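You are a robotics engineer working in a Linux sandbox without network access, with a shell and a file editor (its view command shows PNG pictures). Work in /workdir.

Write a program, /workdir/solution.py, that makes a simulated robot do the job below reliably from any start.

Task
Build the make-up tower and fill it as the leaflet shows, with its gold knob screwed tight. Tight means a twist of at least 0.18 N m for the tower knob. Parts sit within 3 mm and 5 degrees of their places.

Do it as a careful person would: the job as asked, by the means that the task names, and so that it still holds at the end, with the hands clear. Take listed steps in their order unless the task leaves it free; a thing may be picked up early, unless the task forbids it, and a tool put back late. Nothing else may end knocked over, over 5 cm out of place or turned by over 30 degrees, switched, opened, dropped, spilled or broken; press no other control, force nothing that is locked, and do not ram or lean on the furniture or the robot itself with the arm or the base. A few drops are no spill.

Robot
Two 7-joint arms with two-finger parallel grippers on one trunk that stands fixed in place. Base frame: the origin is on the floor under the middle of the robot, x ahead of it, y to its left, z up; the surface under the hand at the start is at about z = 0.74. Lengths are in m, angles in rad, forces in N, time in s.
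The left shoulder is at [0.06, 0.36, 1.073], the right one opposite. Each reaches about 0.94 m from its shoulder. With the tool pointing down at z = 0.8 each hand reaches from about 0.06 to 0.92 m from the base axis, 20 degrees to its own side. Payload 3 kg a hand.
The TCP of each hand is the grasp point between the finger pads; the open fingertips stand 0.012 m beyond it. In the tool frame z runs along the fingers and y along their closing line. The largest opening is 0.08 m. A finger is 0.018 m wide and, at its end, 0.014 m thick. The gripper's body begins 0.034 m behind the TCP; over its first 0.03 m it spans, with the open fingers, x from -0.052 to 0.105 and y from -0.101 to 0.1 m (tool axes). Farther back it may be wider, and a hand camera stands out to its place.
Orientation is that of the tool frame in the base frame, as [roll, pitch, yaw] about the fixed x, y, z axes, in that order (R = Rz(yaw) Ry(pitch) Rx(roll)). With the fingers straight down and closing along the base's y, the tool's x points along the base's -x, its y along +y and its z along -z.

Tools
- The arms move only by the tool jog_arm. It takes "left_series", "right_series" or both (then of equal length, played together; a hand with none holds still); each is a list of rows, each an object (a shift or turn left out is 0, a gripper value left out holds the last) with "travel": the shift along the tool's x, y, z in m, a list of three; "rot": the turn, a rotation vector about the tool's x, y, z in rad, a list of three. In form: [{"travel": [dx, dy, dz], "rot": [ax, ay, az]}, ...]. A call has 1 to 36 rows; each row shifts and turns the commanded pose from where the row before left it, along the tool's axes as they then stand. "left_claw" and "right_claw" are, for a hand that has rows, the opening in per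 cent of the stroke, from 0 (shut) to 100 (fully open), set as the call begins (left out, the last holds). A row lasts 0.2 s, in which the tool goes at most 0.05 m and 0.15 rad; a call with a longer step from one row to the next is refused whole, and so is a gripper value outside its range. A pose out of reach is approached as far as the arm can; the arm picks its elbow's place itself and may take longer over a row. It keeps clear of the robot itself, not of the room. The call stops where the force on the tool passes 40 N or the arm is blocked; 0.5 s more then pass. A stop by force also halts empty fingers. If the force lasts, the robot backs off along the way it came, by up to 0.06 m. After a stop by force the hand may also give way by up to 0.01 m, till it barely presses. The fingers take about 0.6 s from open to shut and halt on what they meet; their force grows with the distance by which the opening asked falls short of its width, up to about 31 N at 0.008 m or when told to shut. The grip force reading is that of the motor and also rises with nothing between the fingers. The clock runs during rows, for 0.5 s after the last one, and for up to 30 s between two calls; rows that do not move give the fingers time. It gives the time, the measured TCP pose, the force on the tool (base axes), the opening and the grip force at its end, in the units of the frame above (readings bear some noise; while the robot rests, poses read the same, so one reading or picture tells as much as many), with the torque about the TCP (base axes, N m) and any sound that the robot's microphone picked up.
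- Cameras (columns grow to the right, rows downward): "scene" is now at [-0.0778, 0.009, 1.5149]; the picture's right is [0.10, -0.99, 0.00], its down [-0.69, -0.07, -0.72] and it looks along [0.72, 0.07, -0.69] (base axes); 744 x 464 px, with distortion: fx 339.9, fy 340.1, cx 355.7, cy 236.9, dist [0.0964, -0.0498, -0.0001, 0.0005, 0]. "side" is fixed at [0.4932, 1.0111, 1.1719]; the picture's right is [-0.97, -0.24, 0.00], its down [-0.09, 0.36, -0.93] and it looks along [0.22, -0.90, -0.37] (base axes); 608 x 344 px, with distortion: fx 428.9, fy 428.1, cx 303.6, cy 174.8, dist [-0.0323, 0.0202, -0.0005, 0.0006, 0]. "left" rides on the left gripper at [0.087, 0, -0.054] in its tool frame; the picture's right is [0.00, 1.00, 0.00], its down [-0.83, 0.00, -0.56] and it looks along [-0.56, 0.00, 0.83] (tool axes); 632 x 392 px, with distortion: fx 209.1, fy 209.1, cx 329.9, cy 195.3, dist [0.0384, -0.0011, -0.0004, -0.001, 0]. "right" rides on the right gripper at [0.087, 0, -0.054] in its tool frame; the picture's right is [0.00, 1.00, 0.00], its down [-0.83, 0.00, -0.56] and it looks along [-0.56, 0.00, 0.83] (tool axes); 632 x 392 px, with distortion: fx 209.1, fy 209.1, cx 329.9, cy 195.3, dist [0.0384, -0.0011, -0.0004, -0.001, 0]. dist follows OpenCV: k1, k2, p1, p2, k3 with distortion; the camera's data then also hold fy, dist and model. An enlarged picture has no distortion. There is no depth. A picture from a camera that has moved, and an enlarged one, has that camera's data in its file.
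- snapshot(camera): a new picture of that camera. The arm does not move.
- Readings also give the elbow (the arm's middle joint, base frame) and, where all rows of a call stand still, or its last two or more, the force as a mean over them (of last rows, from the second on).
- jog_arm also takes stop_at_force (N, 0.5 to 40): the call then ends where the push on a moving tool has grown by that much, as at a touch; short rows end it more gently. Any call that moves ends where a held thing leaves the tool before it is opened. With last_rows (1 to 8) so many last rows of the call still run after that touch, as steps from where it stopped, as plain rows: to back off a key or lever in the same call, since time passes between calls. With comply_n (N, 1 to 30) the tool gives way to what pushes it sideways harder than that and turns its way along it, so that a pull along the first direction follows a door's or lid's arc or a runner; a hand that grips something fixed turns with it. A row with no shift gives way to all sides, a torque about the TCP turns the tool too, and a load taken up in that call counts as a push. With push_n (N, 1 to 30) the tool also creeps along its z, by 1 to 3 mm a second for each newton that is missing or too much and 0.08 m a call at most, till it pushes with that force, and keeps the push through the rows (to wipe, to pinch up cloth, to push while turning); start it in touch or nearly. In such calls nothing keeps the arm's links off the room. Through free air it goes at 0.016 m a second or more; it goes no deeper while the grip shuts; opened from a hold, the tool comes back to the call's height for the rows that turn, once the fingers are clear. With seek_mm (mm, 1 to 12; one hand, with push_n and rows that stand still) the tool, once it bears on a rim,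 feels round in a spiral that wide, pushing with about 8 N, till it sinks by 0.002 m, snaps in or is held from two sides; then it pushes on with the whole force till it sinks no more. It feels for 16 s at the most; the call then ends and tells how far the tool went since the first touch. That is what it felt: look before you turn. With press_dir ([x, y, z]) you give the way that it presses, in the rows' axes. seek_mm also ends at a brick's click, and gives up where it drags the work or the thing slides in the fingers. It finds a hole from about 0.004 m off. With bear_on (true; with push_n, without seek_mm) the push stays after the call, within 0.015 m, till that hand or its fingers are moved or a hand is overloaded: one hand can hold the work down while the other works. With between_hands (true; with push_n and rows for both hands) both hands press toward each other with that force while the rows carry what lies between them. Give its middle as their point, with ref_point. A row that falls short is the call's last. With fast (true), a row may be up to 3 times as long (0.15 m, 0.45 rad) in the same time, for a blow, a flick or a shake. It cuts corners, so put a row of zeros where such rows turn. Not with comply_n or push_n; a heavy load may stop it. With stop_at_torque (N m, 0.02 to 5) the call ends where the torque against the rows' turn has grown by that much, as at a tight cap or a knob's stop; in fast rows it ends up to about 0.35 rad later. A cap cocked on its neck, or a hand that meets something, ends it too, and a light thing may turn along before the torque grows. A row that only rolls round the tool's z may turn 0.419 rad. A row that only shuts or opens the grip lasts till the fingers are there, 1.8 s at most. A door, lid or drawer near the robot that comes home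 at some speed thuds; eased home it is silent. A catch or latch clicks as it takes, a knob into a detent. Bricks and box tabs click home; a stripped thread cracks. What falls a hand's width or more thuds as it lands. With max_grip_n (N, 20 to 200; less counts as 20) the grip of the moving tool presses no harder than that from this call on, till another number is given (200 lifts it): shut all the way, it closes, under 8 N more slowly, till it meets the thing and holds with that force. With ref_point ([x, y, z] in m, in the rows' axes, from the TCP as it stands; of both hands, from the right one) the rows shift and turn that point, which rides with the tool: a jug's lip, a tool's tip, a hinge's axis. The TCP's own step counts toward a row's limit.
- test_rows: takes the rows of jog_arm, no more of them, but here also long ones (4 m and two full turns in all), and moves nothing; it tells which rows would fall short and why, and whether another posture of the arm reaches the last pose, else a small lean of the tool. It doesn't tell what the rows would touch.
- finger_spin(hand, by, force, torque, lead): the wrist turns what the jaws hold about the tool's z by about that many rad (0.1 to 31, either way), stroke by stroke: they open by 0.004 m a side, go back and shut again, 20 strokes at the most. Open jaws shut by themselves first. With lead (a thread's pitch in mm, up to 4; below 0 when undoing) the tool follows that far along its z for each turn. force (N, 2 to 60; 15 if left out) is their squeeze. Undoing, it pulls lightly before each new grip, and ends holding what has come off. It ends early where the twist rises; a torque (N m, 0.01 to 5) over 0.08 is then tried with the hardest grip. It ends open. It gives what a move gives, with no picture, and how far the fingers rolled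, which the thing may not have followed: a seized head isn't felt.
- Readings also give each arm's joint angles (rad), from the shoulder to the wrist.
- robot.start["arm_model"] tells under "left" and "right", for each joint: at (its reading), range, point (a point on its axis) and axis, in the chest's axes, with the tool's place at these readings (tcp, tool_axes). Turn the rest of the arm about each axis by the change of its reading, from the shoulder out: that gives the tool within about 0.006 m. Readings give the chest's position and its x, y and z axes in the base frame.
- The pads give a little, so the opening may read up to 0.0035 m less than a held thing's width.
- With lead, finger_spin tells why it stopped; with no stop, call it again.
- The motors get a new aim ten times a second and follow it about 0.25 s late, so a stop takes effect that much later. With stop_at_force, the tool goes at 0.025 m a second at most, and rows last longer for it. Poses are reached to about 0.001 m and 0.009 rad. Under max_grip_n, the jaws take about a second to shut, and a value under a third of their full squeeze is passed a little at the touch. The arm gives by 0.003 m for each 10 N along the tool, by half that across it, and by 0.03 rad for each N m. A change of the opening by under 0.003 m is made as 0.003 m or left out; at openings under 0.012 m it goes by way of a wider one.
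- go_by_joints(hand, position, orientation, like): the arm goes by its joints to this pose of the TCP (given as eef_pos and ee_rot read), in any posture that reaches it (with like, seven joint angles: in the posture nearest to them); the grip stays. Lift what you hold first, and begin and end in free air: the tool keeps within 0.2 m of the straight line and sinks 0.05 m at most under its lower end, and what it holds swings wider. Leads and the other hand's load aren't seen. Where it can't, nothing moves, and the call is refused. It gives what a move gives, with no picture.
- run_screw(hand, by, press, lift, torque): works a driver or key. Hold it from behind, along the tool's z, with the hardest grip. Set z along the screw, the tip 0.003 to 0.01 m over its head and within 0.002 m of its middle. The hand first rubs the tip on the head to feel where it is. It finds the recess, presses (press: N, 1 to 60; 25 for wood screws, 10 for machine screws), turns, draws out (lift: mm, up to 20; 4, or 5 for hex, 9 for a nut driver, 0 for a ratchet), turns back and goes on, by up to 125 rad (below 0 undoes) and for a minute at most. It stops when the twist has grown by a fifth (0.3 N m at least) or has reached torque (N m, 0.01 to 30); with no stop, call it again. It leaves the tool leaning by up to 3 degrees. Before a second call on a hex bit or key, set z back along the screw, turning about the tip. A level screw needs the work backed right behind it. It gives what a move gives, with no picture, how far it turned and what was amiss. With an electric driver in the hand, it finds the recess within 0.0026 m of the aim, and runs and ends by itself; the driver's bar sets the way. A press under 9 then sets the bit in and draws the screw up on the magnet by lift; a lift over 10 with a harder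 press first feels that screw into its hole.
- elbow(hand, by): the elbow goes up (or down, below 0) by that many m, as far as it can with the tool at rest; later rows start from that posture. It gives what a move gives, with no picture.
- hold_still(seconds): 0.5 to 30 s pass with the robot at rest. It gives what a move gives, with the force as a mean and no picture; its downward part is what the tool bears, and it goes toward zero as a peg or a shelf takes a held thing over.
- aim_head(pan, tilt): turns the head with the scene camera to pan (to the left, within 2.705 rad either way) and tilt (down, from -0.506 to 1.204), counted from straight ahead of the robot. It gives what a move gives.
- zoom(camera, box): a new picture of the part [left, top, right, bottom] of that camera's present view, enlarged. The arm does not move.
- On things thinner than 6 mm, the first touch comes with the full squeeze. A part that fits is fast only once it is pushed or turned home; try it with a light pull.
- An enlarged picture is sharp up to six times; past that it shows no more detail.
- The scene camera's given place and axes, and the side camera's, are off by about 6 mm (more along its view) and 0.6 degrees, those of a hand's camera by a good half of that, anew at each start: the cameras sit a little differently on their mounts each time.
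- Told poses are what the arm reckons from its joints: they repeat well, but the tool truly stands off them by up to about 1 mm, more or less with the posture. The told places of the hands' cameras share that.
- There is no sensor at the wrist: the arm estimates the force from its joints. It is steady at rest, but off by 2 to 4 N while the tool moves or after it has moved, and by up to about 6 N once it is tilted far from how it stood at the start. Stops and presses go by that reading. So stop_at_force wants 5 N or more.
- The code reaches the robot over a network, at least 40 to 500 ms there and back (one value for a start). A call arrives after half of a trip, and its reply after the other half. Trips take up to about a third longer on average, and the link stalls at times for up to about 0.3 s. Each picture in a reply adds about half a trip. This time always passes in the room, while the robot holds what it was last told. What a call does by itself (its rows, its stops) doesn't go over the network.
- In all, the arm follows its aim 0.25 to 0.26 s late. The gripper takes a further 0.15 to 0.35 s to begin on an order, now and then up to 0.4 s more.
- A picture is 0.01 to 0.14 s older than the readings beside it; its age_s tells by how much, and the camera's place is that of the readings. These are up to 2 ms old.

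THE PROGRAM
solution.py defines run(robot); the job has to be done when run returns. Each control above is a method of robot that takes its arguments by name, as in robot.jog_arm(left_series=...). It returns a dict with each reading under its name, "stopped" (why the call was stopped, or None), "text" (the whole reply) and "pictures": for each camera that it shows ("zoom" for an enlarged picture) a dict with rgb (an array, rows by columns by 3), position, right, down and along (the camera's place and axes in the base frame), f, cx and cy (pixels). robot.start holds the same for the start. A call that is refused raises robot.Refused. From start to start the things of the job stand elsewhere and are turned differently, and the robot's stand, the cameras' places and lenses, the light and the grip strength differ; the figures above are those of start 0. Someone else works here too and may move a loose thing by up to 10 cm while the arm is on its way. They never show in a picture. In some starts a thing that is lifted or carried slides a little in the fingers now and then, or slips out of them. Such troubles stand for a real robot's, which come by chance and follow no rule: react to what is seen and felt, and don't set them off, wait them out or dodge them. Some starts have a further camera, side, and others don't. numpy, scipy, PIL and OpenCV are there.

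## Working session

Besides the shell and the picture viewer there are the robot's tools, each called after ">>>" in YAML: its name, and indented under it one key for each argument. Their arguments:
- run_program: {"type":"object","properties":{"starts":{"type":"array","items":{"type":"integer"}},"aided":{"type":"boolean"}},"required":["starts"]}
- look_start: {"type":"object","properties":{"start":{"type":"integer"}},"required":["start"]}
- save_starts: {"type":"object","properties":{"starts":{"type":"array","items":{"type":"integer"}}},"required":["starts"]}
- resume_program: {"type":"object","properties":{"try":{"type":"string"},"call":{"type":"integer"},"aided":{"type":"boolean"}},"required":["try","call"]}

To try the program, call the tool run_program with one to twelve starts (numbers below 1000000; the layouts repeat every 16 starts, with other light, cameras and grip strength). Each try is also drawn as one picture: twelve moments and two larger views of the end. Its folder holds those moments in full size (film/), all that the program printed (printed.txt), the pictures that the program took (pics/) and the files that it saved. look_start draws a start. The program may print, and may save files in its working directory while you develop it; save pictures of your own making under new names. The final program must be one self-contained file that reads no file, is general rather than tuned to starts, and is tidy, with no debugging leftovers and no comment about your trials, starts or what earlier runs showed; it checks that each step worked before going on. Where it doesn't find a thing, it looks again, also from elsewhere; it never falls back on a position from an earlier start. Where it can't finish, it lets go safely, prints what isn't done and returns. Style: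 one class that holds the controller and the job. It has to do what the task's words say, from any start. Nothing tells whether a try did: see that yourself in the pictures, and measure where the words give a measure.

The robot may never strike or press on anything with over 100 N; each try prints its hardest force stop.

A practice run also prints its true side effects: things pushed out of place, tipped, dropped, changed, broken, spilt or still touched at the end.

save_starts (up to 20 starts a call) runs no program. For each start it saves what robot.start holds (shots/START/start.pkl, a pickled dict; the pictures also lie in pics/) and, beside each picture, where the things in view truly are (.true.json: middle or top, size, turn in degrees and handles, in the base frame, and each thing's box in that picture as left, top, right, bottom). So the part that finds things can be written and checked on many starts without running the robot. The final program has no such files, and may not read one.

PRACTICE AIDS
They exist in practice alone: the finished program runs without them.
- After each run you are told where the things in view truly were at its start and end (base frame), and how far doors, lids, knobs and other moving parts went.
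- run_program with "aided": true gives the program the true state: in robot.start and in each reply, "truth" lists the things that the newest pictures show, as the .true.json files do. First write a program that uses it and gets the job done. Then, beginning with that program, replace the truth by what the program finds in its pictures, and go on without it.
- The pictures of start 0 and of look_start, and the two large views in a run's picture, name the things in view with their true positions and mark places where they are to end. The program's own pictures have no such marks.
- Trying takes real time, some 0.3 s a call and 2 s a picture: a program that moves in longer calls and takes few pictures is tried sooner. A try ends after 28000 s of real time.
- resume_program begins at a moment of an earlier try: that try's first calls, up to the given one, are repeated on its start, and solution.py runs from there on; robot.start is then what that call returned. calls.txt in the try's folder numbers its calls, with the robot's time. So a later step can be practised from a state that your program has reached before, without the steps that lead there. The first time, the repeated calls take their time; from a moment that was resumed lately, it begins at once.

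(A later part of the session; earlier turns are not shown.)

```bash
cd /workdir && cat src/b_vision.py
```

```text
# ------------------------------------------------------------------ pictures

def make_view(picture, hand):
    """A picture of a hand's camera, with the tool's pose and opening at that moment."""
    return Record(hand=hand, tool=hand.tool, gap=hand.gap, paints=None,
                  image=cv2.GaussianBlur(picture['rgb'].astype(np.float32), (0, 0), 0.8),
                  focal=picture['f'], centre=np.array([picture['cx'], picture['cy']]) - 0.5)


def camera_of(view):
    return view.tool @ view.hand.mount


def project(view, points):
    """Pixels and depths of points; those behind the camera land far outside the picture."""
    seen = apply(inverse(camera_of(view)), points)
    depth = np.maximum(seen[..., 2], 1e-3)
    return seen[..., :2] / depth[..., None] * view.focal + view.centre, depth


def inside(view, pixels, border=0):
    rows, columns = view.image.shape[:2]
    return ((pixels >= border) & (pixels <= [columns - 1 - border, rows - 1 - border])).all(-1)


def lookup(view, table, pixels, layers=Ellipsis):
    """The entries of a per-pixel table at the pixels, which are kept within the picture."""
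    rows, columns = view.image.shape[:2]
    index = np.clip(pixels + 0.5, 0, [columns - 1, rows - 1]).astype(int)
    return table[index[..., 1], index[..., 0], layers]


def paints_of(view):
    """For each pixel and paint: 1 where the colour is that paint's, down to -1 where it is not."""
    if view.paints is None:
        red, green, blue = np.moveaxis(np.log((view.image + 6) / (view.hand.table_colour + 6)), -1, 0)
        features = (red + green + blue) / 3, red - green, green - blue
        layers = []
        for ranges in PAINTS.values():
            miss = sum((np.clip(value, *span) - value) ** 2 / scale ** 2
                       for value, span, scale in zip(features, ranges, (0.2, 0.05, 0.05)))
            layers.append(2 * np.exp(-miss) - 1)
        view.paints = np.stack(layers, -1).astype(np.float32)
    return view.paints


def coverage(view, solid, pose, grow):
    """The box of the picture round a solid, and in it 2 within grow (mm) of its outline and else 1 where it is."""
    pixels, depth = project(view, apply(pose, corners(solid)))
    margin = int(grow * view.focal / depth.mean()) if depth.min() > 5 else -np.inf
    low, high = np.clip([pixels.min(0) - margin - 1, pixels.max(0) + margin + 2], 0, view.image.shape[1::-1]).astype(int)
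    cover = np.zeros(np.maximum(high - low, 0)[::-1], np.uint8)
    if cover.size:
        outlines = [cv2.convexHull(np.float32(pixels - low))]
        if solid.round and solid.hole:
            rims = project(view, apply(pose, corners(drum(solid.hole, solid.z0, solid.z1, None, solid.at))))[0] - low
            outlines.append(cv2.intersectConvexConvex(*[cv2.convexHull(np.float32(rim)) for rim in np.split(rims, 2)])[1])
        for outline, filling in zip(outlines, (1, 0)):
            if outline is not None:
                cv2.fillConvexPoly(cover, np.int32(outline + 0.5), filling)
                cv2.polylines(cover, [np.int32(outline + 0.5)], True, 2, 1 + 2 * margin)
    return np.s_[low[1]:high[1], low[0]:high[0]], cover


def hand_mask(view):
    """The pixels that the camera's own hand covers."""
    mask = np.zeros(view.image.shape[:2], bool)
    for solid in hand_solids(view.gap):
        box, cover = coverage(view, solid, view.tool, 1.5)
        mask[box] |= cover > 0
    return mask


def own_hand(view):
    return hand_solids(view.gap), view.tool


def body_of(thing):
    return thing.model.solids, thing.pose


def unhidden(view, points, bodies):
    """Which points none of the bodies hides from the view."""
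    seen, eye = np.ones(len(points), bool), camera_of(view)[:3, 3]
    for solids, pose in bodies:
        back = inverse(pose)
        seen[seen] = ~blocked(solids, apply(back, points[seen]), apply(back, eye))
    return seen


def visible(view, points, bodies):
    """Which points lie in the picture and are hidden neither by the bodies nor by the hand."""
    seen = inside(view, project(view, points)[0], 4)
    seen[seen] = unhidden(view, points[seen], [own_hand(view), *bodies])
    return seen


def in_front(view, shape, pose, others):
    """The bodies of those other things that may hide some of a part from this view."""
    eye = camera_of(view)[:3, 3]

    def cone(model_, pose_):
        ray = apply(pose_, UP * model_.height / 2) - eye
        length = np.linalg.norm(ray)
        return ray / length, np.arcsin(min(1, np.hypot(model_.radius, model_.height / 2) / length))

    ray, spread = cone(shape, pose)
    cones = [cone(other.model, other.pose) for other in others]
    return [body_of(other) for other, (other_ray, other_spread) in zip(others, cones)
            if np.arccos(np.clip(ray @ other_ray, -1, 1)) < spread + other_spread]


# ------------------------------------------------------------------ fitting a model's edges

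def grazing_points(centre, radius, eye):
    """Where the eye's rays touch a circle."""
    toward = eye - centre
    spread = np.arccos(min(1, radius / max(np.hypot(*toward), 1e-6)))
    return centre + polar(radius, np.arctan2(toward[1], toward[0]) + np.array([-spread, spread]))


def edge_samples(view, shape, pose, others):
    """The points, tangents and signs of a part's edges that the view shows."""
    eye = apply(inverse(pose), camera_of(view)[:3, 3])
    rows = [shape.edges]
    for solid in shape.solids:
        if solid.outline:
            rows += [line((x, y, solid.z0), (x, y, solid.z1), count=3 + int((solid.z1 - solid.z0) / 5))
                     for x, y in grazing_points(solid.at, solid.radius, eye[:2])]
    for *centre, radius in shape.shoulders:
        rows += [line((x, -1.5, z), (x, 1.5, z)) for x, z in grazing_points(np.array(centre), radius, eye[::2])]
    rows = np.vstack(rows)
    points = apply(pose, rows[:, :3])
    seen = visible(view, points, [(shape.solids, pose), *in_front(view, shape, pose, others)])
    return points[seen], rows[seen, 3:6] @ pose[:3, :3].T, rows[seen, 6]


def edges_in_picture(view, points, tangents):
    """The pixels of edge samples, their normals in the picture and the pixels to a millimetre there."""
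    pixels, depth = project(view, points)
    along = project(view, points + 0.1 * tangents)[0] - pixels
    normals = along[:, ::-1] * [1, -1] / (np.linalg.norm(along, axis=1, keepdims=True) + 1e-9)
    return pixels, normals, view.focal / np.median(depth)


def edge_slopes(view, pixels, normals, signs, reach):
    """The picture's slope along each sample's normal, in half pixels out to reach on both sides."""
    steps = np.arange(-round(reach) - 1.5, round(reach) + 1.51, 0.5)
    across = normals[:, None] * steps[None, :, None]
    profile = 0
    for aside in (-1.5, 0, 1.5):
        at = ((pixels + aside * normals[:, ::-1] * [-1, 1])[:, None] + across).astype(np.float32)
        profile = profile + cv2.remap(view.image, at, None, cv2.INTER_CUBIC, borderMode=cv2.BORDER_REPLICATE) / 3
    change = profile[:, 2:] - profile[:, :-2]
    return steps[1:-1], np.linalg.norm(change, axis=2) * (change.sum(2) * signs[:, None] >= 0)


def common_shift(view, pixels, normals, signs, reach):
    """The shift in the picture, up to reach pixels, that lays most of the samples onto edges."""
    steps, slope = edge_slopes(view, pixels, normals, signs, reach)
    spacing = max(1.0, reach / 12)
    merit = cv2.blur(np.sqrt(np.minimum(slope, 40)).astype(np.float32), (1 + 2 * int(spacing), 1))
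    axis = np.arange(-int(reach / spacing), int(reach / spacing) + 1) * spacing
    shifts = lattice(axis, axis)
    shifts = shifts[np.linalg.norm(shifts, axis=1) <= reach]
    index = np.round(2 * (shifts @ normals.T - steps[0])).astype(int)
    return shifts[merit[np.arange(len(pixels)), index].sum(1).argmax()]


def nearest_edges(view, pixels, normals, signs, reach):
    """For each sample, the offset along its normal to the likeliest edge, and that edge's contrast."""
    steps, slope = edge_slopes(view, pixels, normals, signs, reach)
    before, middle, after, steps = slope[:, :-2], slope[:, 1:-1], slope[:, 2:], steps[1:-1]
    peaks = (middle >= after) & (middle > before) & (middle > 3)
    merit = peaks * np.sqrt(middle) * np.exp(-0.5 * (steps / (0.6 * reach)) ** 2)
    best = np.arange(len(pixels)), merit.argmax(1)
    bend = np.minimum(before[best] - 2 * middle[best] + after[best], -1e-6)
    return steps[best[1]] + 0.25 * np.clip((before[best] - after[best]) / bend, -1, 1), middle[best] * peaks[best]


def edge_equations(view, points, tangents, signs, reach):
    """Matches edge samples within reach (mm). Gives how each match's offset (pixels) changes with a
    shift of its point, the offsets, their weights and whether each sample lies on an edge."""
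    pixels, normals, scale = edges_in_picture(view, points, tangents)
    shift = common_shift(view, pixels, normals, signs, min(reach * scale, 90)) if reach > 2 else np.zeros(2)
    play = np.clip(min(reach, 2) * scale, 2, 20)
    own, contrast = nearest_edges(view, pixels + shift, normals, signs, play)
    offsets = own + normals @ shift
    in_camera = np.c_[normals * view.focal, -((pixels - view.centre) * normals).sum(1)] / project(view, points)[1][:, None]
    weights = 4 * np.minimum(contrast / 15, 1) / (1 + (own / (0.3 * play)) ** 2)
    on_edge = (contrast > 0) & (np.abs(offsets) < max(1.0, 0.35 * scale))
    return in_camera @ camera_of(view)[:3, :3].T, offsets, weights, on_edge


def twist_rows(gradients, points, pose):
    """How the offsets change with a shift and a turn of the points, in the axes of the pose."""
    return np.hstack([gradients @ pose[:3, :3], np.cross(points - pose[:3, 3], gradients) @ pose[:3, :3]])


def twisted(pose, twist):
    return pose @ pose_of(twist[:3], rotation_of(twist[3:]))


def fit_edges(shape, pose, views, others, freedom, reaches=(3, 2, 1.2, 0.7, 0.5), frame=None):
    """Moves a model onto the edges in the views. freedom is the expected spread of the shift and the
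    turn in the axes of frame (the base's, at the part). Gives the pose, the share of the visible
    edge samples that lie on edges, and their number."""
    frame = pose_of(pose[:3, 3]) if frame is None else frame
    relative, twist = inverse(frame) @ pose, np.zeros(6)
    stiffness = 1 / (np.array(freedom, float) + 1e-6) ** 2
    on_edge = []
    for reach in reaches:
        matrix, vector, on_edge = np.diag(stiffness), -stiffness * twist, []
        for view in views:
            points, tangents, signs = edge_samples(view, shape, pose, others)
            if len(points) > 3:
                gradients, offsets, weights, hits = edge_equations(view, points, tangents, signs, reach)
                rows = twist_rows(gradients, points, twisted(frame, twist))
                matrix, vector = matrix + rows.T @ (rows * weights[:, None]), vector + rows.T @ (weights * offsets)
                on_edge += list(hits)
        twist = twist + np.linalg.solve(matrix, vector)
        pose = twisted(frame, twist) @ relative
    return Record(pose=pose, support=np.mean(on_edge) if on_edge else 0.0, count=len(on_edge))


def finger_edges(view):
    """The outline of the two dark pads, but for their gripping sides."""
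    rows = []
    for side in (-1, 1):
        inner, outer = side * (view.gap / 2 + 1), side * (view.gap / 2 + 9.5)
        rows += [line((8.8, inner, 9.4), (8.8, outer - side, 9.4), sign=side, count=8),
                 line((8.8, outer, 9.4), (8.8, outer, -5.7), sign=side, count=12),
                 line((-8.8, outer - 2 * side, -5.55), (-8.8, inner, -5.55), sign=side, count=6)]
    rows = np.vstack(rows)
    return apply(view.tool, rows[:, :3]), rows[:, 3:6] @ view.tool[:3, :3].T, rows[:, 6]


def fit_mount(hand, finger_views, views, shape, pose, others, reaches):
    """Finds how a hand's camera sits on its mount, from the pads and from one part seen from several
    sides; the arm's own small error is left free for each side. Sets hand.mount and gives the
    part's pose and the least share of edge samples that lie on edges in a view."""
    spread = [5, 5, 5, 0.008, 0.008, 0.008, 10, 10, 2, 0.001, 0.001, 0.1] + [0.25] * 3 * len(views)
    stiffness, state = 1 / np.array(spread) ** 2, np.zeros(len(spread))
    error = inverse(hand.told_mount) @ hand.mount
    state[:6] = *error[:3, 3], *vector_of(error[:3, :3])
    for reach in reaches:
        matrix, vector, support = np.diag(stiffness), -stiffness * state, []
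        for i, view in enumerate([*views, *finger_views]):
            own = slice(12 + 3 * i, 15 + 3 * i)
            part = shifted(twisted(pose, state[6:12]), state[own]) if i < len(views) else None
            points, tangents, signs = finger_edges(view) if part is None else edge_samples(view, shape, part, others)
            if len(points) < 4:
                continue
            gradients, offsets, weights, hits = edge_equations(view, points, tangents, signs, reach)
            rows = np.zeros((len(points), len(state)))
            rows[:, :6] = -twist_rows(gradients, points, camera_of(view))
            if part is not None:
                rows[:, 6:12], rows[:, own] = twist_rows(gradients, points, part), gradients
            matrix, vector = matrix + rows.T @ (rows * weights[:, None]), vector + rows.T @ (weights * offsets)
            support.append(hits.mean())
        state = state + np.linalg.solve(matrix, vector)
        hand.mount = twisted(hand.told_mount, state[:6])
    return Record(pose=twisted(pose, state[6:12]), support=min(support))


def rough_mount(hand, finger_views):
    """Shifts hand.mount so that it lays the pads' outlines best onto the views."""
    samples = [finger_edges(view) for view in finger_views]

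    def merit(shift):
        hand.mount, total = hand.told_mount @ pose_of(shift), 0
        for view, (points, tangents, signs) in zip(finger_views, samples):
            pixels, normals, scale = edges_in_picture(view, points, tangents)
            total += np.sqrt(edge_slopes(view, pixels, normals, signs, scale)[1].max(1)).sum()
        return total

    sideways, along = np.arange(-10, 10.1, 2), np.arange(-18, 18.1, 3)
    hand.mount = hand.told_mount @ pose_of(max(lattice(sideways, sideways, along), key=merit))


# ------------------------------------------------------------------ finding parts by their colours

def table_colour(views):
    """The colour that most of the work area has in these views."""
    spots = lattice(np.arange(560, 950, 10.0), np.arange(-500, 500, 10.0), [TABLE_Z])
    colours = np.vstack([lookup(view, view.image, project(view, spots[visible(view, spots, [])])[0]) for view in views])
    tints = np.diff(np.log(colours + 6), axis=1)
    common = np.median(tints, axis=0)
    for width in (0.08, 0.05, 0.03):
        alike = np.linalg.norm(tints - common, axis=1) < width
        common = tints[alike].mean(0)
    return colours[alike].mean(0)


def skin_samples(view, shape, pose, others=()):
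    """The visible points of a part's surface, their paints and the area that each shows to the view."""
    points, normals = apply(pose, shape.skin[:, :3]), shape.skin[:, 3:6] @ pose[:3, :3].T
    rays = camera_of(view)[:3, 3] - points
    areas = shape.skin[:, 6] * (normals * rays).sum(1) / np.linalg.norm(rays, axis=1)
    seen = areas > 0.2 * shape.skin[:, 6]
    bodies = [(shape.solids, pose), *in_front(view, shape, pose, others)]
    seen[seen] = unhidden(view, (points + 0.3 * normals)[seen], bodies)
    return points[seen], shape.skin[seen, 7].astype(int), areas[seen]


def explained(view, things):
    """A mask of the pixels that the hand covers or that may well show one of the things. It holds
    the height below which something more may be hidden there, and 0 at all other pixels."""
    tops, expected = np.zeros(view.image.shape[:2], np.float32), np.zeros(view.image.shape[:2], np.uint16)
    solids = [(apply(thing.pose, corners(solid))[:, 2], solid, thing.pose) for thing in things for solid in thing.model.solids]
    for heights, solid, pose in sorted(solids, key=lambda entry: entry[0].max()):
        box, cover = coverage(view, solid, pose, 1.5)
        expected[box][(cover == 1) & (tops[box] < heights.min() + 1)] = 0
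        expected[box][cover > 0] |= 1 << PAINT_INDEX[solid.paint] | 1 << PAINT_INDEX[IN_SHADE.get(solid.paint, solid.paint)]
        tops[box][cover > 0] = heights.max()
    covered = tops > 0
    colours, is_own = paints_of(view)[covered], (expected[covered][:, None] >> np.arange(len(PAINTS), dtype=np.uint16)) & 1
    own, foreign = (np.where(is_own == wanted, colours, -1)[:, PAINT_INDEX['table'] + 1:].max(1) for wanted in (1, 0))
    tops[covered] = np.where(foreign > np.maximum(0.3, own + 0.3), 0, np.where(own > 0.5, tops[covered], np.inf))
    return np.where(hand_mask(view), np.inf, tops)


def matches_at(view, mask, points, table, layers=Ellipsis):
    """A table's colour matches at the points, and which of them tell something: a masked pixel
    only speaks against a point, and only if that is too high to be hidden."""
    pixels = project(view, points)[0]
    matches, cover = lookup(view, table, pixels, layers), lookup(view, mask, pixels)
    return matches, inside(view, pixels) & ((cover == 0) | (matches < 0) & (points[..., 2] > cover + 1))


def colour_scores(shape, pose, shifts, views, masks, doubt=0.3, spot=None):
    """How well a part's colours, and those of the table round it, match at each shift of the pose.
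    doubt counts as so many more views that tell nothing either way. With a spot, a view counts
    by how much larger the part looks than it would there."""
    middle = shifts.mean(0)
    pose, shifts = shifted(pose, middle), shifts - middle
    outward = np.c_[polar(1, cell_centres(0, TURN, TURN / 20)), np.zeros(20)]
    hull = apply(pose, shape.hull)
    halo = hull[(hull @ outward.T).argmax(0)] + 7 * outward
    halo[:, 2] = TABLE_Z
    total, evidence = np.zeros(len(shifts)), np.full(len(shifts), doubt)
    for view, mask in zip(views, masks):
        points, paints, areas = skin_samples(view, shape, pose)
        if not len(points):
            continue
        weights = areas / np.sqrt(np.bincount(paints, areas)[paints])
        weights /= weights.sum()
        ring = halo[unhidden(view, halo, [(shape.solids, pose)]) & (hull[:, 2].min() < TABLE_Z + 3)]
        points, paints = np.vstack([points, ring]), np.r_[paints, np.full(len(ring), PAINT_INDEX['table'])]
        weights = np.r_[weights, np.full(len(ring), 0.02)]
        matches, telling = matches_at(view, mask, points + shifts[:, None], paints_of(view), paints)
        weights *= areas.sum() / shape.mean_area / weights.sum()
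        if spot is not None:
            eye = camera_of(view)[:3, 3]
            telling = telling * np.sum((spot - eye) ** 2) / np.sum((points + shifts[:, None] - eye) ** 2, -1)
        total, evidence = total + (telling * matches) @ weights, evidence + telling @ weights
    return total / evidence


def colour_votes(shape, points, views, masks, white=1.0):
    """How many of the views show one of a part's paints at each point, less those that show
    something else. white is the most that a white pixel counts."""
    most = np.where(np.equal(shape.paints, PAINT_INDEX['white']), np.float32(white), np.float32(1))
    return sum(np.prod(matches_at(view, mask, points, np.minimum(paints_of(view)[..., shape.paints], most).max(-1)), 0)
               for view, mask in zip(views, masks))


def best_apart(points, scores, apart, most):
    """The indices of the points with the highest scores that lie well apart."""
    scores, best = np.array(scores, float), []
    while len(best) < most and np.isfinite(scores).any():
        best.append(scores.argmax())
        scores[np.linalg.norm(points - points[best[-1]], axis=1) < apart] = -np.inf
    return best


def likely_places(shape, stances, area, views, masks, most):
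    """Poses where a standing part may be, the likeliest first. stances are its poses at the origin."""
    step = 8.0 if shape.radius > 60 else 4.0
    spots = lattice(*[np.arange(low, high, step) for low, high in area], [0.0])
    seeds = spots[colour_votes(shape, spots + apply(stances[0], shape.centre), views, masks) > 0.3]
    blocks = np.unique(seeds // 100, axis=0, return_inverse=True)[1].ravel()
    poses, scores = [], []
    for stance, block in product(stances, np.unique(blocks)):
        shifts = seeds[blocks == block]
        for score, shift in zip(colour_scores(shape, stance, shifts, views, masks), shifts):
            if score > 0.05:
                poses.append(shifted(stance, shift))
                scores.append(score)
    return [poses[i] for i in best_apart(np.array([pose[:3, 3] for pose in poses]), scores, 16, most)]


def likely_spots(shape, points, views, masks, most):
    """Those of the points round which the views show the most of a part's paints. White, which
    is all over the room, counts neither way."""
    votes = colour_votes(shape, points, views, masks, white=0)
    points, votes = points[votes > 1], votes[votes > 1]
    clusters = cKDTree(points).query_ball_point(points, 20) if len(points) else []
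    scores = [(votes[cluster] ** 2).sum() for cluster in clusters]
    return [np.average(points[clusters[i]], 0, votes[clusters[i]] ** 2) for i in best_apart(points, scores, 60, most)]


ON_TABLE = (6, 6, 0.2, 0.001, 0.001, 0.15)


def fit_turned(shape, pose, turns, views, others, reaches):
    """The best of the fits that begin at these turns of a standing part."""
    fits = [fit_edges(shape, pose @ pose_of(rotation=about_z(turn)), views, others, ON_TABLE, reaches) for turn in turns]
    return max(fits, key=lambda fit: fit.support)


def fit_any_turn(shape, pose, views, others):
    """Fits a part whose turn about the vertical is known roughly or not at all."""
    span, step = {0: 0, QUARTER: QUARTER}.get(shape.period, 0.4), min(0.3, 12 / shape.radius)
    pose = fit_turned(shape, pose, cell_centres(-span / 2, span / 2, step), views, others, (8, 2, 1.2)).pose
    if shape.period:
        pose = fit_turned(shape, pose, np.linspace(-step, step, 7) / 2, views, others, (2, 1.2)).pose
    return fit_edges(shape, pose, views, others, ON_TABLE)


def colour_score(shape, pose, views, masks):
    return colour_scores(shape, pose, np.zeros((1, 3)), views, masks)[0]


def colour_match(thing, views, others):
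    """From 1, where the views show a thing's colours at its pose, over 0, where it is hidden, down to -1."""
    total, evidence = 0, 0.06 * thing.model.skin[:, 6].sum()
    for view in views:
        points, paints, areas = skin_samples(view, thing.model, thing.pose, others)
        pixels = project(view, points)[0]
        areas = areas * (inside(view, pixels) & ~lookup(view, hand_mask(view), pixels))
        total, evidence = total + areas @ lookup(view, paints_of(view), pixels, paints), evidence + areas.sum()
    return total / evidence


def attitudes_of(shape, step=0.4):
    """Rotations, about a step apart, that cover the ways in which a part can lie. Wide parts stay upright."""
    leans = np.linspace(0, np.pi, 1 + 2 * round(QUARTER / step))
    spins = cell_centres(0, shape.period, step if shape.period > QUARTER else QUARTER / 2)
    return [about_z(yaw) @ rotation_of([0, angle, 0]) @ about_z(spin) for angle in (leans if shape.radius < 40 else leans[:2])
            for yaw in cell_centres(0, TURN, step / max(np.sin(angle), 1e-6)) for spin in spins]


def occupancy(things, spot, reach, step=2.5):
    """A function that tells which points near a spot lie inside the things."""
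    axis = np.arange(-reach, reach + 1, step)
    points = spot + lattice(axis, axis, axis)
    full = np.zeros(len(points), bool)
    for thing in things:
        own = apply(inverse(thing.pose), points)
        near = ((own > thing.model.hull.min(0)) & (own < thing.model.hull.max(0))).all(1)
        full[near] |= blocked(thing.model.solids, own[near], own[near] + 0.01, skin=0.5)
    return lambda at: full[np.clip((at - spot + reach) / step + 0.5, 0, len(axis) - 1).astype(int) @ [len(axis) ** 2, len(axis), 1]]


def fit_freely(shape, poses, views, others, colour=lambda pose: 0):
    """The best of the fits that begin at the poses, and then at poses a hop away from the best so far.
    colour gives what the colours say for a pose."""
    def fit_from(pose):
        freedom = (4, 4, 4, 0.1, 0.1, 0.2 * (shape.period > 0))
        fit = fit_edges(shape, pose, views, others, freedom, (3, 2, 2, 1.2, 0.7, 0.5), pose @ middle)
        fit.colour = colour(fit.pose)
        fit.merit = fit.colour + fit.support
        return fit

    middle = pose_of(UP * shape.height / 2)
    hops = [twisted(middle, sign * twist) @ inverse(middle) for sign in (-1, 1) for twist in np.diag([6, 6, 6, 0.2, 0.2, 0.2])]
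    hops.append(pose_of(UP * shape.height, np.diag([1, -1, -1])))
    best = max(map(fit_from, poses), key=lambda fit: fit.merit)
    for _ in range(4):
        DEV.tries.append(f'{best.pose[:3, 3].round()} {best.pose[:3, 2].round(2)} {best.colour:.2f} {best.support:.2f}')  #DEV
        fit = max((fit_from(best.pose @ hop) for hop in hops), key=lambda fit: fit.merit)
        if fit.merit < best.merit + 0.03:
            break
        best = fit
    return best


def fit_any_attitude(shape, guess, views, others):
    """Fits a part that lies in any way near a guess at its pose: first, ever more finely, so that
    it covers the most of its colours without entering the other things, then by its edges."""
    def scores_at(pose, shifts, doubt):
        entering = occupied(apply(pose, shape.skin[::2, :3]) + shifts[:, None]).mean(1)
        return colour_scores(shape, pose, shifts, views, masks, doubt, spot) - 6 * entering / (len(views) + doubt)

    def best_shift(centre, rotation, reach, count):
        pose = pose_of(centre - rotation @ shape.centre, rotation)
        shifts = lattice(*[np.linspace(-reach, reach, count)] * 3)
        shifts[:, 2] = np.maximum(shifts[:, 2], TABLE_Z - apply(pose, shape.hull)[:, 2].min())
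        scores = scores_at(pose, shifts, 30)
        shift = shifts[scores.argmax()]
        return Record(score=scores.max(), pose=shifted(pose, shift), centre=centre + shift)

    def refined(start):
        for angle, axis in product((0.2, 0.1, 0.1, 0.05), np.eye(3)):
            start = max((best_shift(start.centre, rotation_of(turn * axis) @ start.pose[:3, :3], 20 * angle, 3)
                         for turn in (0, -angle, angle)), key=lambda option: option.score)
        return start

    spot, masks = apply(guess, shape.centre), [explained(view, others) for view in views]
    occupied = occupancy(others, spot, shape.radius + 70)
    starts = sorted((best_shift(spot, rotation, 21, 7) for rotation in attitudes_of(shape)), key=lambda start: -start.score)
    poses = [guess, *[refined(start).pose for start in starts[:10]]]
    return fit_freely(shape, poses, views, others, lambda pose: scores_at(pose, np.zeros((1, 3)), 1.0)[0])


def is_convincing(fit):
    return fit.colour > 0.1 and fit.support > 0.4 and fit.colour + fit.support > 0.9


# ------------------------------------------------------------------ the table as a map

MAP_AREA = ((450, 1150), (-800, 850))
MAP_STEP = 5.0
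MAP_SHAPE = tuple(int((high - low) / MAP_STEP) for low, high in MAP_AREA)
MAP_CELLS = lattice(*[cell_centres(low, high, MAP_STEP) for low, high in MAP_AREA], [TABLE_Z])


def strange_cells(view, things):
    """For each cell of the map: whether the view shows bare table there, and whether it shows
    something that is none of the things."""
    pixels = project(view, MAP_CELLS)[0]
    telling = inside(view, pixels, 2) & (lookup(view, explained(view, things), pixels) == 0)
    bare = lookup(view, paints_of(view), pixels, PAINT_INDEX['table']) > -0.5
    return (telling & bare).reshape(MAP_SHAPE), (telling & ~bare).reshape(MAP_SHAPE)


def opened(cells, size):
    return cv2.morphologyEx(cells.astype(np.uint8), cv2.MORPH_OPEN, np.ones((size, size), np.uint8)).astype(bool)


def map_table(views, things):
    """Gives the cells that are table, and those of them on which something foreign stands."""
    bare, strange = np.any([strange_cells(view, things) for view in views], axis=0)
    _, labels, stats, _ = cv2.connectedComponentsWithStats(opened(bare, 3).astype(np.uint8))
    largest = labels == 1 + stats[1:, cv2.CC_STAT_AREA].argmax()
    top = np.zeros(MAP_SHAPE, np.uint8)
    cv2.fillConvexPoly(top, cv2.convexHull(cv2.findNonZero(largest.astype(np.uint8))), 1)
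    known = np.zeros(len(MAP_CELLS), bool)
    for thing in things:
        known |= np.linalg.norm((MAP_CELLS - centre_of(thing))[:, :2], axis=1) < thing.model.radius + 20
    return top.astype(bool), opened(top.astype(bool) & strange & ~bare & ~known.reshape(MAP_SHAPE), 4)
```

```bash
cd /workdir && sed -n 268,292p src/d_job.py; cat build.py; cat dev/dg.py; cat dev/sub.py; ls runs | tail -12; ls dev
```

```text
                known = any(other.calibrated for other in self.hands) and distance(pose, fit.pose) < 3
                pose = pose_of((*(pose if known else fit.pose)[:2, 3], TABLE_Z), fit.pose[:3, :3])
                hand.calibrated, hand.offset = True, (fit.pose - pose)[:3, 3]
                hand.aim = shifted(hand.aim, -hand.offset)
                self.note(self.reply)

    def look_round(self):
        """Finds the tower and the standing parts anew, from as many lookouts as it takes. Gives the views."""
        views = []
        for lookout in LOOKOUTS:
            views += self.overview(lookout)
            remembered, self.loose = self.loose, []
            if self.tower:
                self.find_tower(views)
            self.find_standing(views, remembered)
            DEV.survey(self, views)  #DEV
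            if not any(self.missing(kind) for kind in HOLDS):
                break
        return views

    def glance_round(self):
        """Looks for what has been moved while one hand is full. What the other cannot see counts as still there."""
        known, views = self.loose, self.look_round()
        for thing in known:
            if self.missing(thing.kind) and self.has_room(thing.model, thing.pose) and colour_match(thing, views, self.in_sight()) > -0.3:
import sys,re
parts=[open(f'/workdir/src/{f}.py').read() for f in ('a_shapes','b_vision','c_room','d_job')]
s=''.join(parts)
if 'final' in sys.argv: s=''.join(l for l in s.splitlines(True) if not l.rstrip().endswith('#DEV'))
else:
    s+=open('/workdir/dev/devlog.py').read()
    for a in sys.argv[1:]: s+=(open(a).read() if a.endswith('.py') else a)+'\n'
compile(s,'solution.py','exec'); open('/workdir/solution.py','w').write(s); print(len(s.splitlines()),'lines')
import sys,glob,re
W=int(sys.argv[2]) if len(sys.argv)>2 else 0
for d in sorted(glob.glob(f'/workdir/runs/{sys.argv[1]}*')):
    L=open(d+'/log.txt').read().splitlines(); out=[]; last=None
    for i,l in enumerate(L):
        c=l[1:].split()[0] if l.startswith('[') else ''
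        if ' PICK ' in l:
            m=re.search(r'PICK (\w+)( tier)? (\w).*leans (\S+) (\S+) tools (\S+) (\S+)',l); a,b,t,u=map(float,m.groups()[3:])
            out.append(f' {m[1][:3]}{m[3].upper()}'+(f'{{{a:.1f}>{b:.1f},{t:.1f}>{u:.1f}}}' if a>.1 else f'~{t:.1f}' if t>.05 else ''))
        elif ' PRESS ' in l:
            z=float(re.search(r'PRESS [a-z ]+\[([^\]]*)\]',l)[1].split()[2]); out.append(f'({z:.1f})' if abs(z)>1.2 else '.')
        elif 'SLID' in l: out.append(f'<SLID@{c}>')
        elif 'SETBACK' in l:
            s=l[l.index('SETBACK')+8:][:50]
            out.append(f'\n  !{c} {s}' if s!=last else f' !{c}'); last=s
        elif 'NOTE fallen' in l: m=re.search(r'fallen ([a-z ]+) \[.*-> \[(.*?)\] axis \[(.*?)\] col (\S+) sup (\S+)',l); out.append(f' [F{c} {m[1][:3]} '+','.join(f'{float(x):.0f}' for x in m[2].split())+f' z{float(m[3].split()[2]):.1f} {m[4]}/{m[5]}]')
        elif 'NOTE DROP' in l: out.append(' DROP@'+','.join(f'{float(x):.0f}' for x in re.search(r'DROP [a-z ]+\[(.*?)\]',l)[1].split()))
        elif 'NOTE twists' in l: out.append(' tw'+re.sub(' +',' ',re.search(r'twists (\[.*?\])',l)[1]))
        elif 'NOTE inspect' in l: out.append(' min '+min(l.split()[4:],key=lambda s:int(s[3:])))
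        elif '] spin' in l: out.append(' sp'+re.search(r'rolled: (\d+)',l)[1])
    print(d.split('/')[-1][4:],''.join(out))
def sub(p,a,b,n=1):
    s=open(p).read(); assert a in s,(p,a); open(p,'w').write(s.replace(a,b,n))
def cut(p,a,b,new):
    s=open(p).read(); i=s.index(a); j=s.index(b,i) if b else len(s); open(p,'w').write(s[:i]+new+s[j:])
A,B,C,D=[f'/workdir/src/{f}.py' for f in ('a_shapes','b_vision','c_room','d_job')]
027_start0
027_start14
027_start15
027_start7
028_start51
028_start52
028_start53
028_start54
028_start55
028_start56
028_start57
028_start58
base_fit.pkl
data.py
devlog.py
dg.py
drops.py
e1.py
e2.py
e3.py
e4.py
e5.py
e6.py
e7.py
e8.py
eng.py
explib.py
g0.py
g1.py
g2.py
g3.py
g4.py
lib.py
mounts.pkl
off.py
rl.py
slips.py
sub.py
t1.py
t10.py
t11.py
t12.py
t13.py
t14.py
t15.py
t16.py
t17.py
t18.py
t19.py
t2.py
t20.py
t21.py
t22.py
t23.py
t24.py
t25.py
t26.py
t27.py
t28.py
t29.py
t3.py
t30.py
t31.py
t32.py
t33.py
t34.py
t35.py
t36.py
t37.py
t38.py
t39.py
t3b.py
t4.py
t5.py
t6.py
t7.py
t8.py
t9.py
vm.py
world0.pkl
world1.pkl
world10.pkl
world11.pkl
world12.pkl
world13.pkl
world14.pkl
world15.pkl
world2.pkl
world3.pkl
world4.pkl
world5.pkl
world6.pkl
world7.pkl
world8.pkl
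world9.pkl
```

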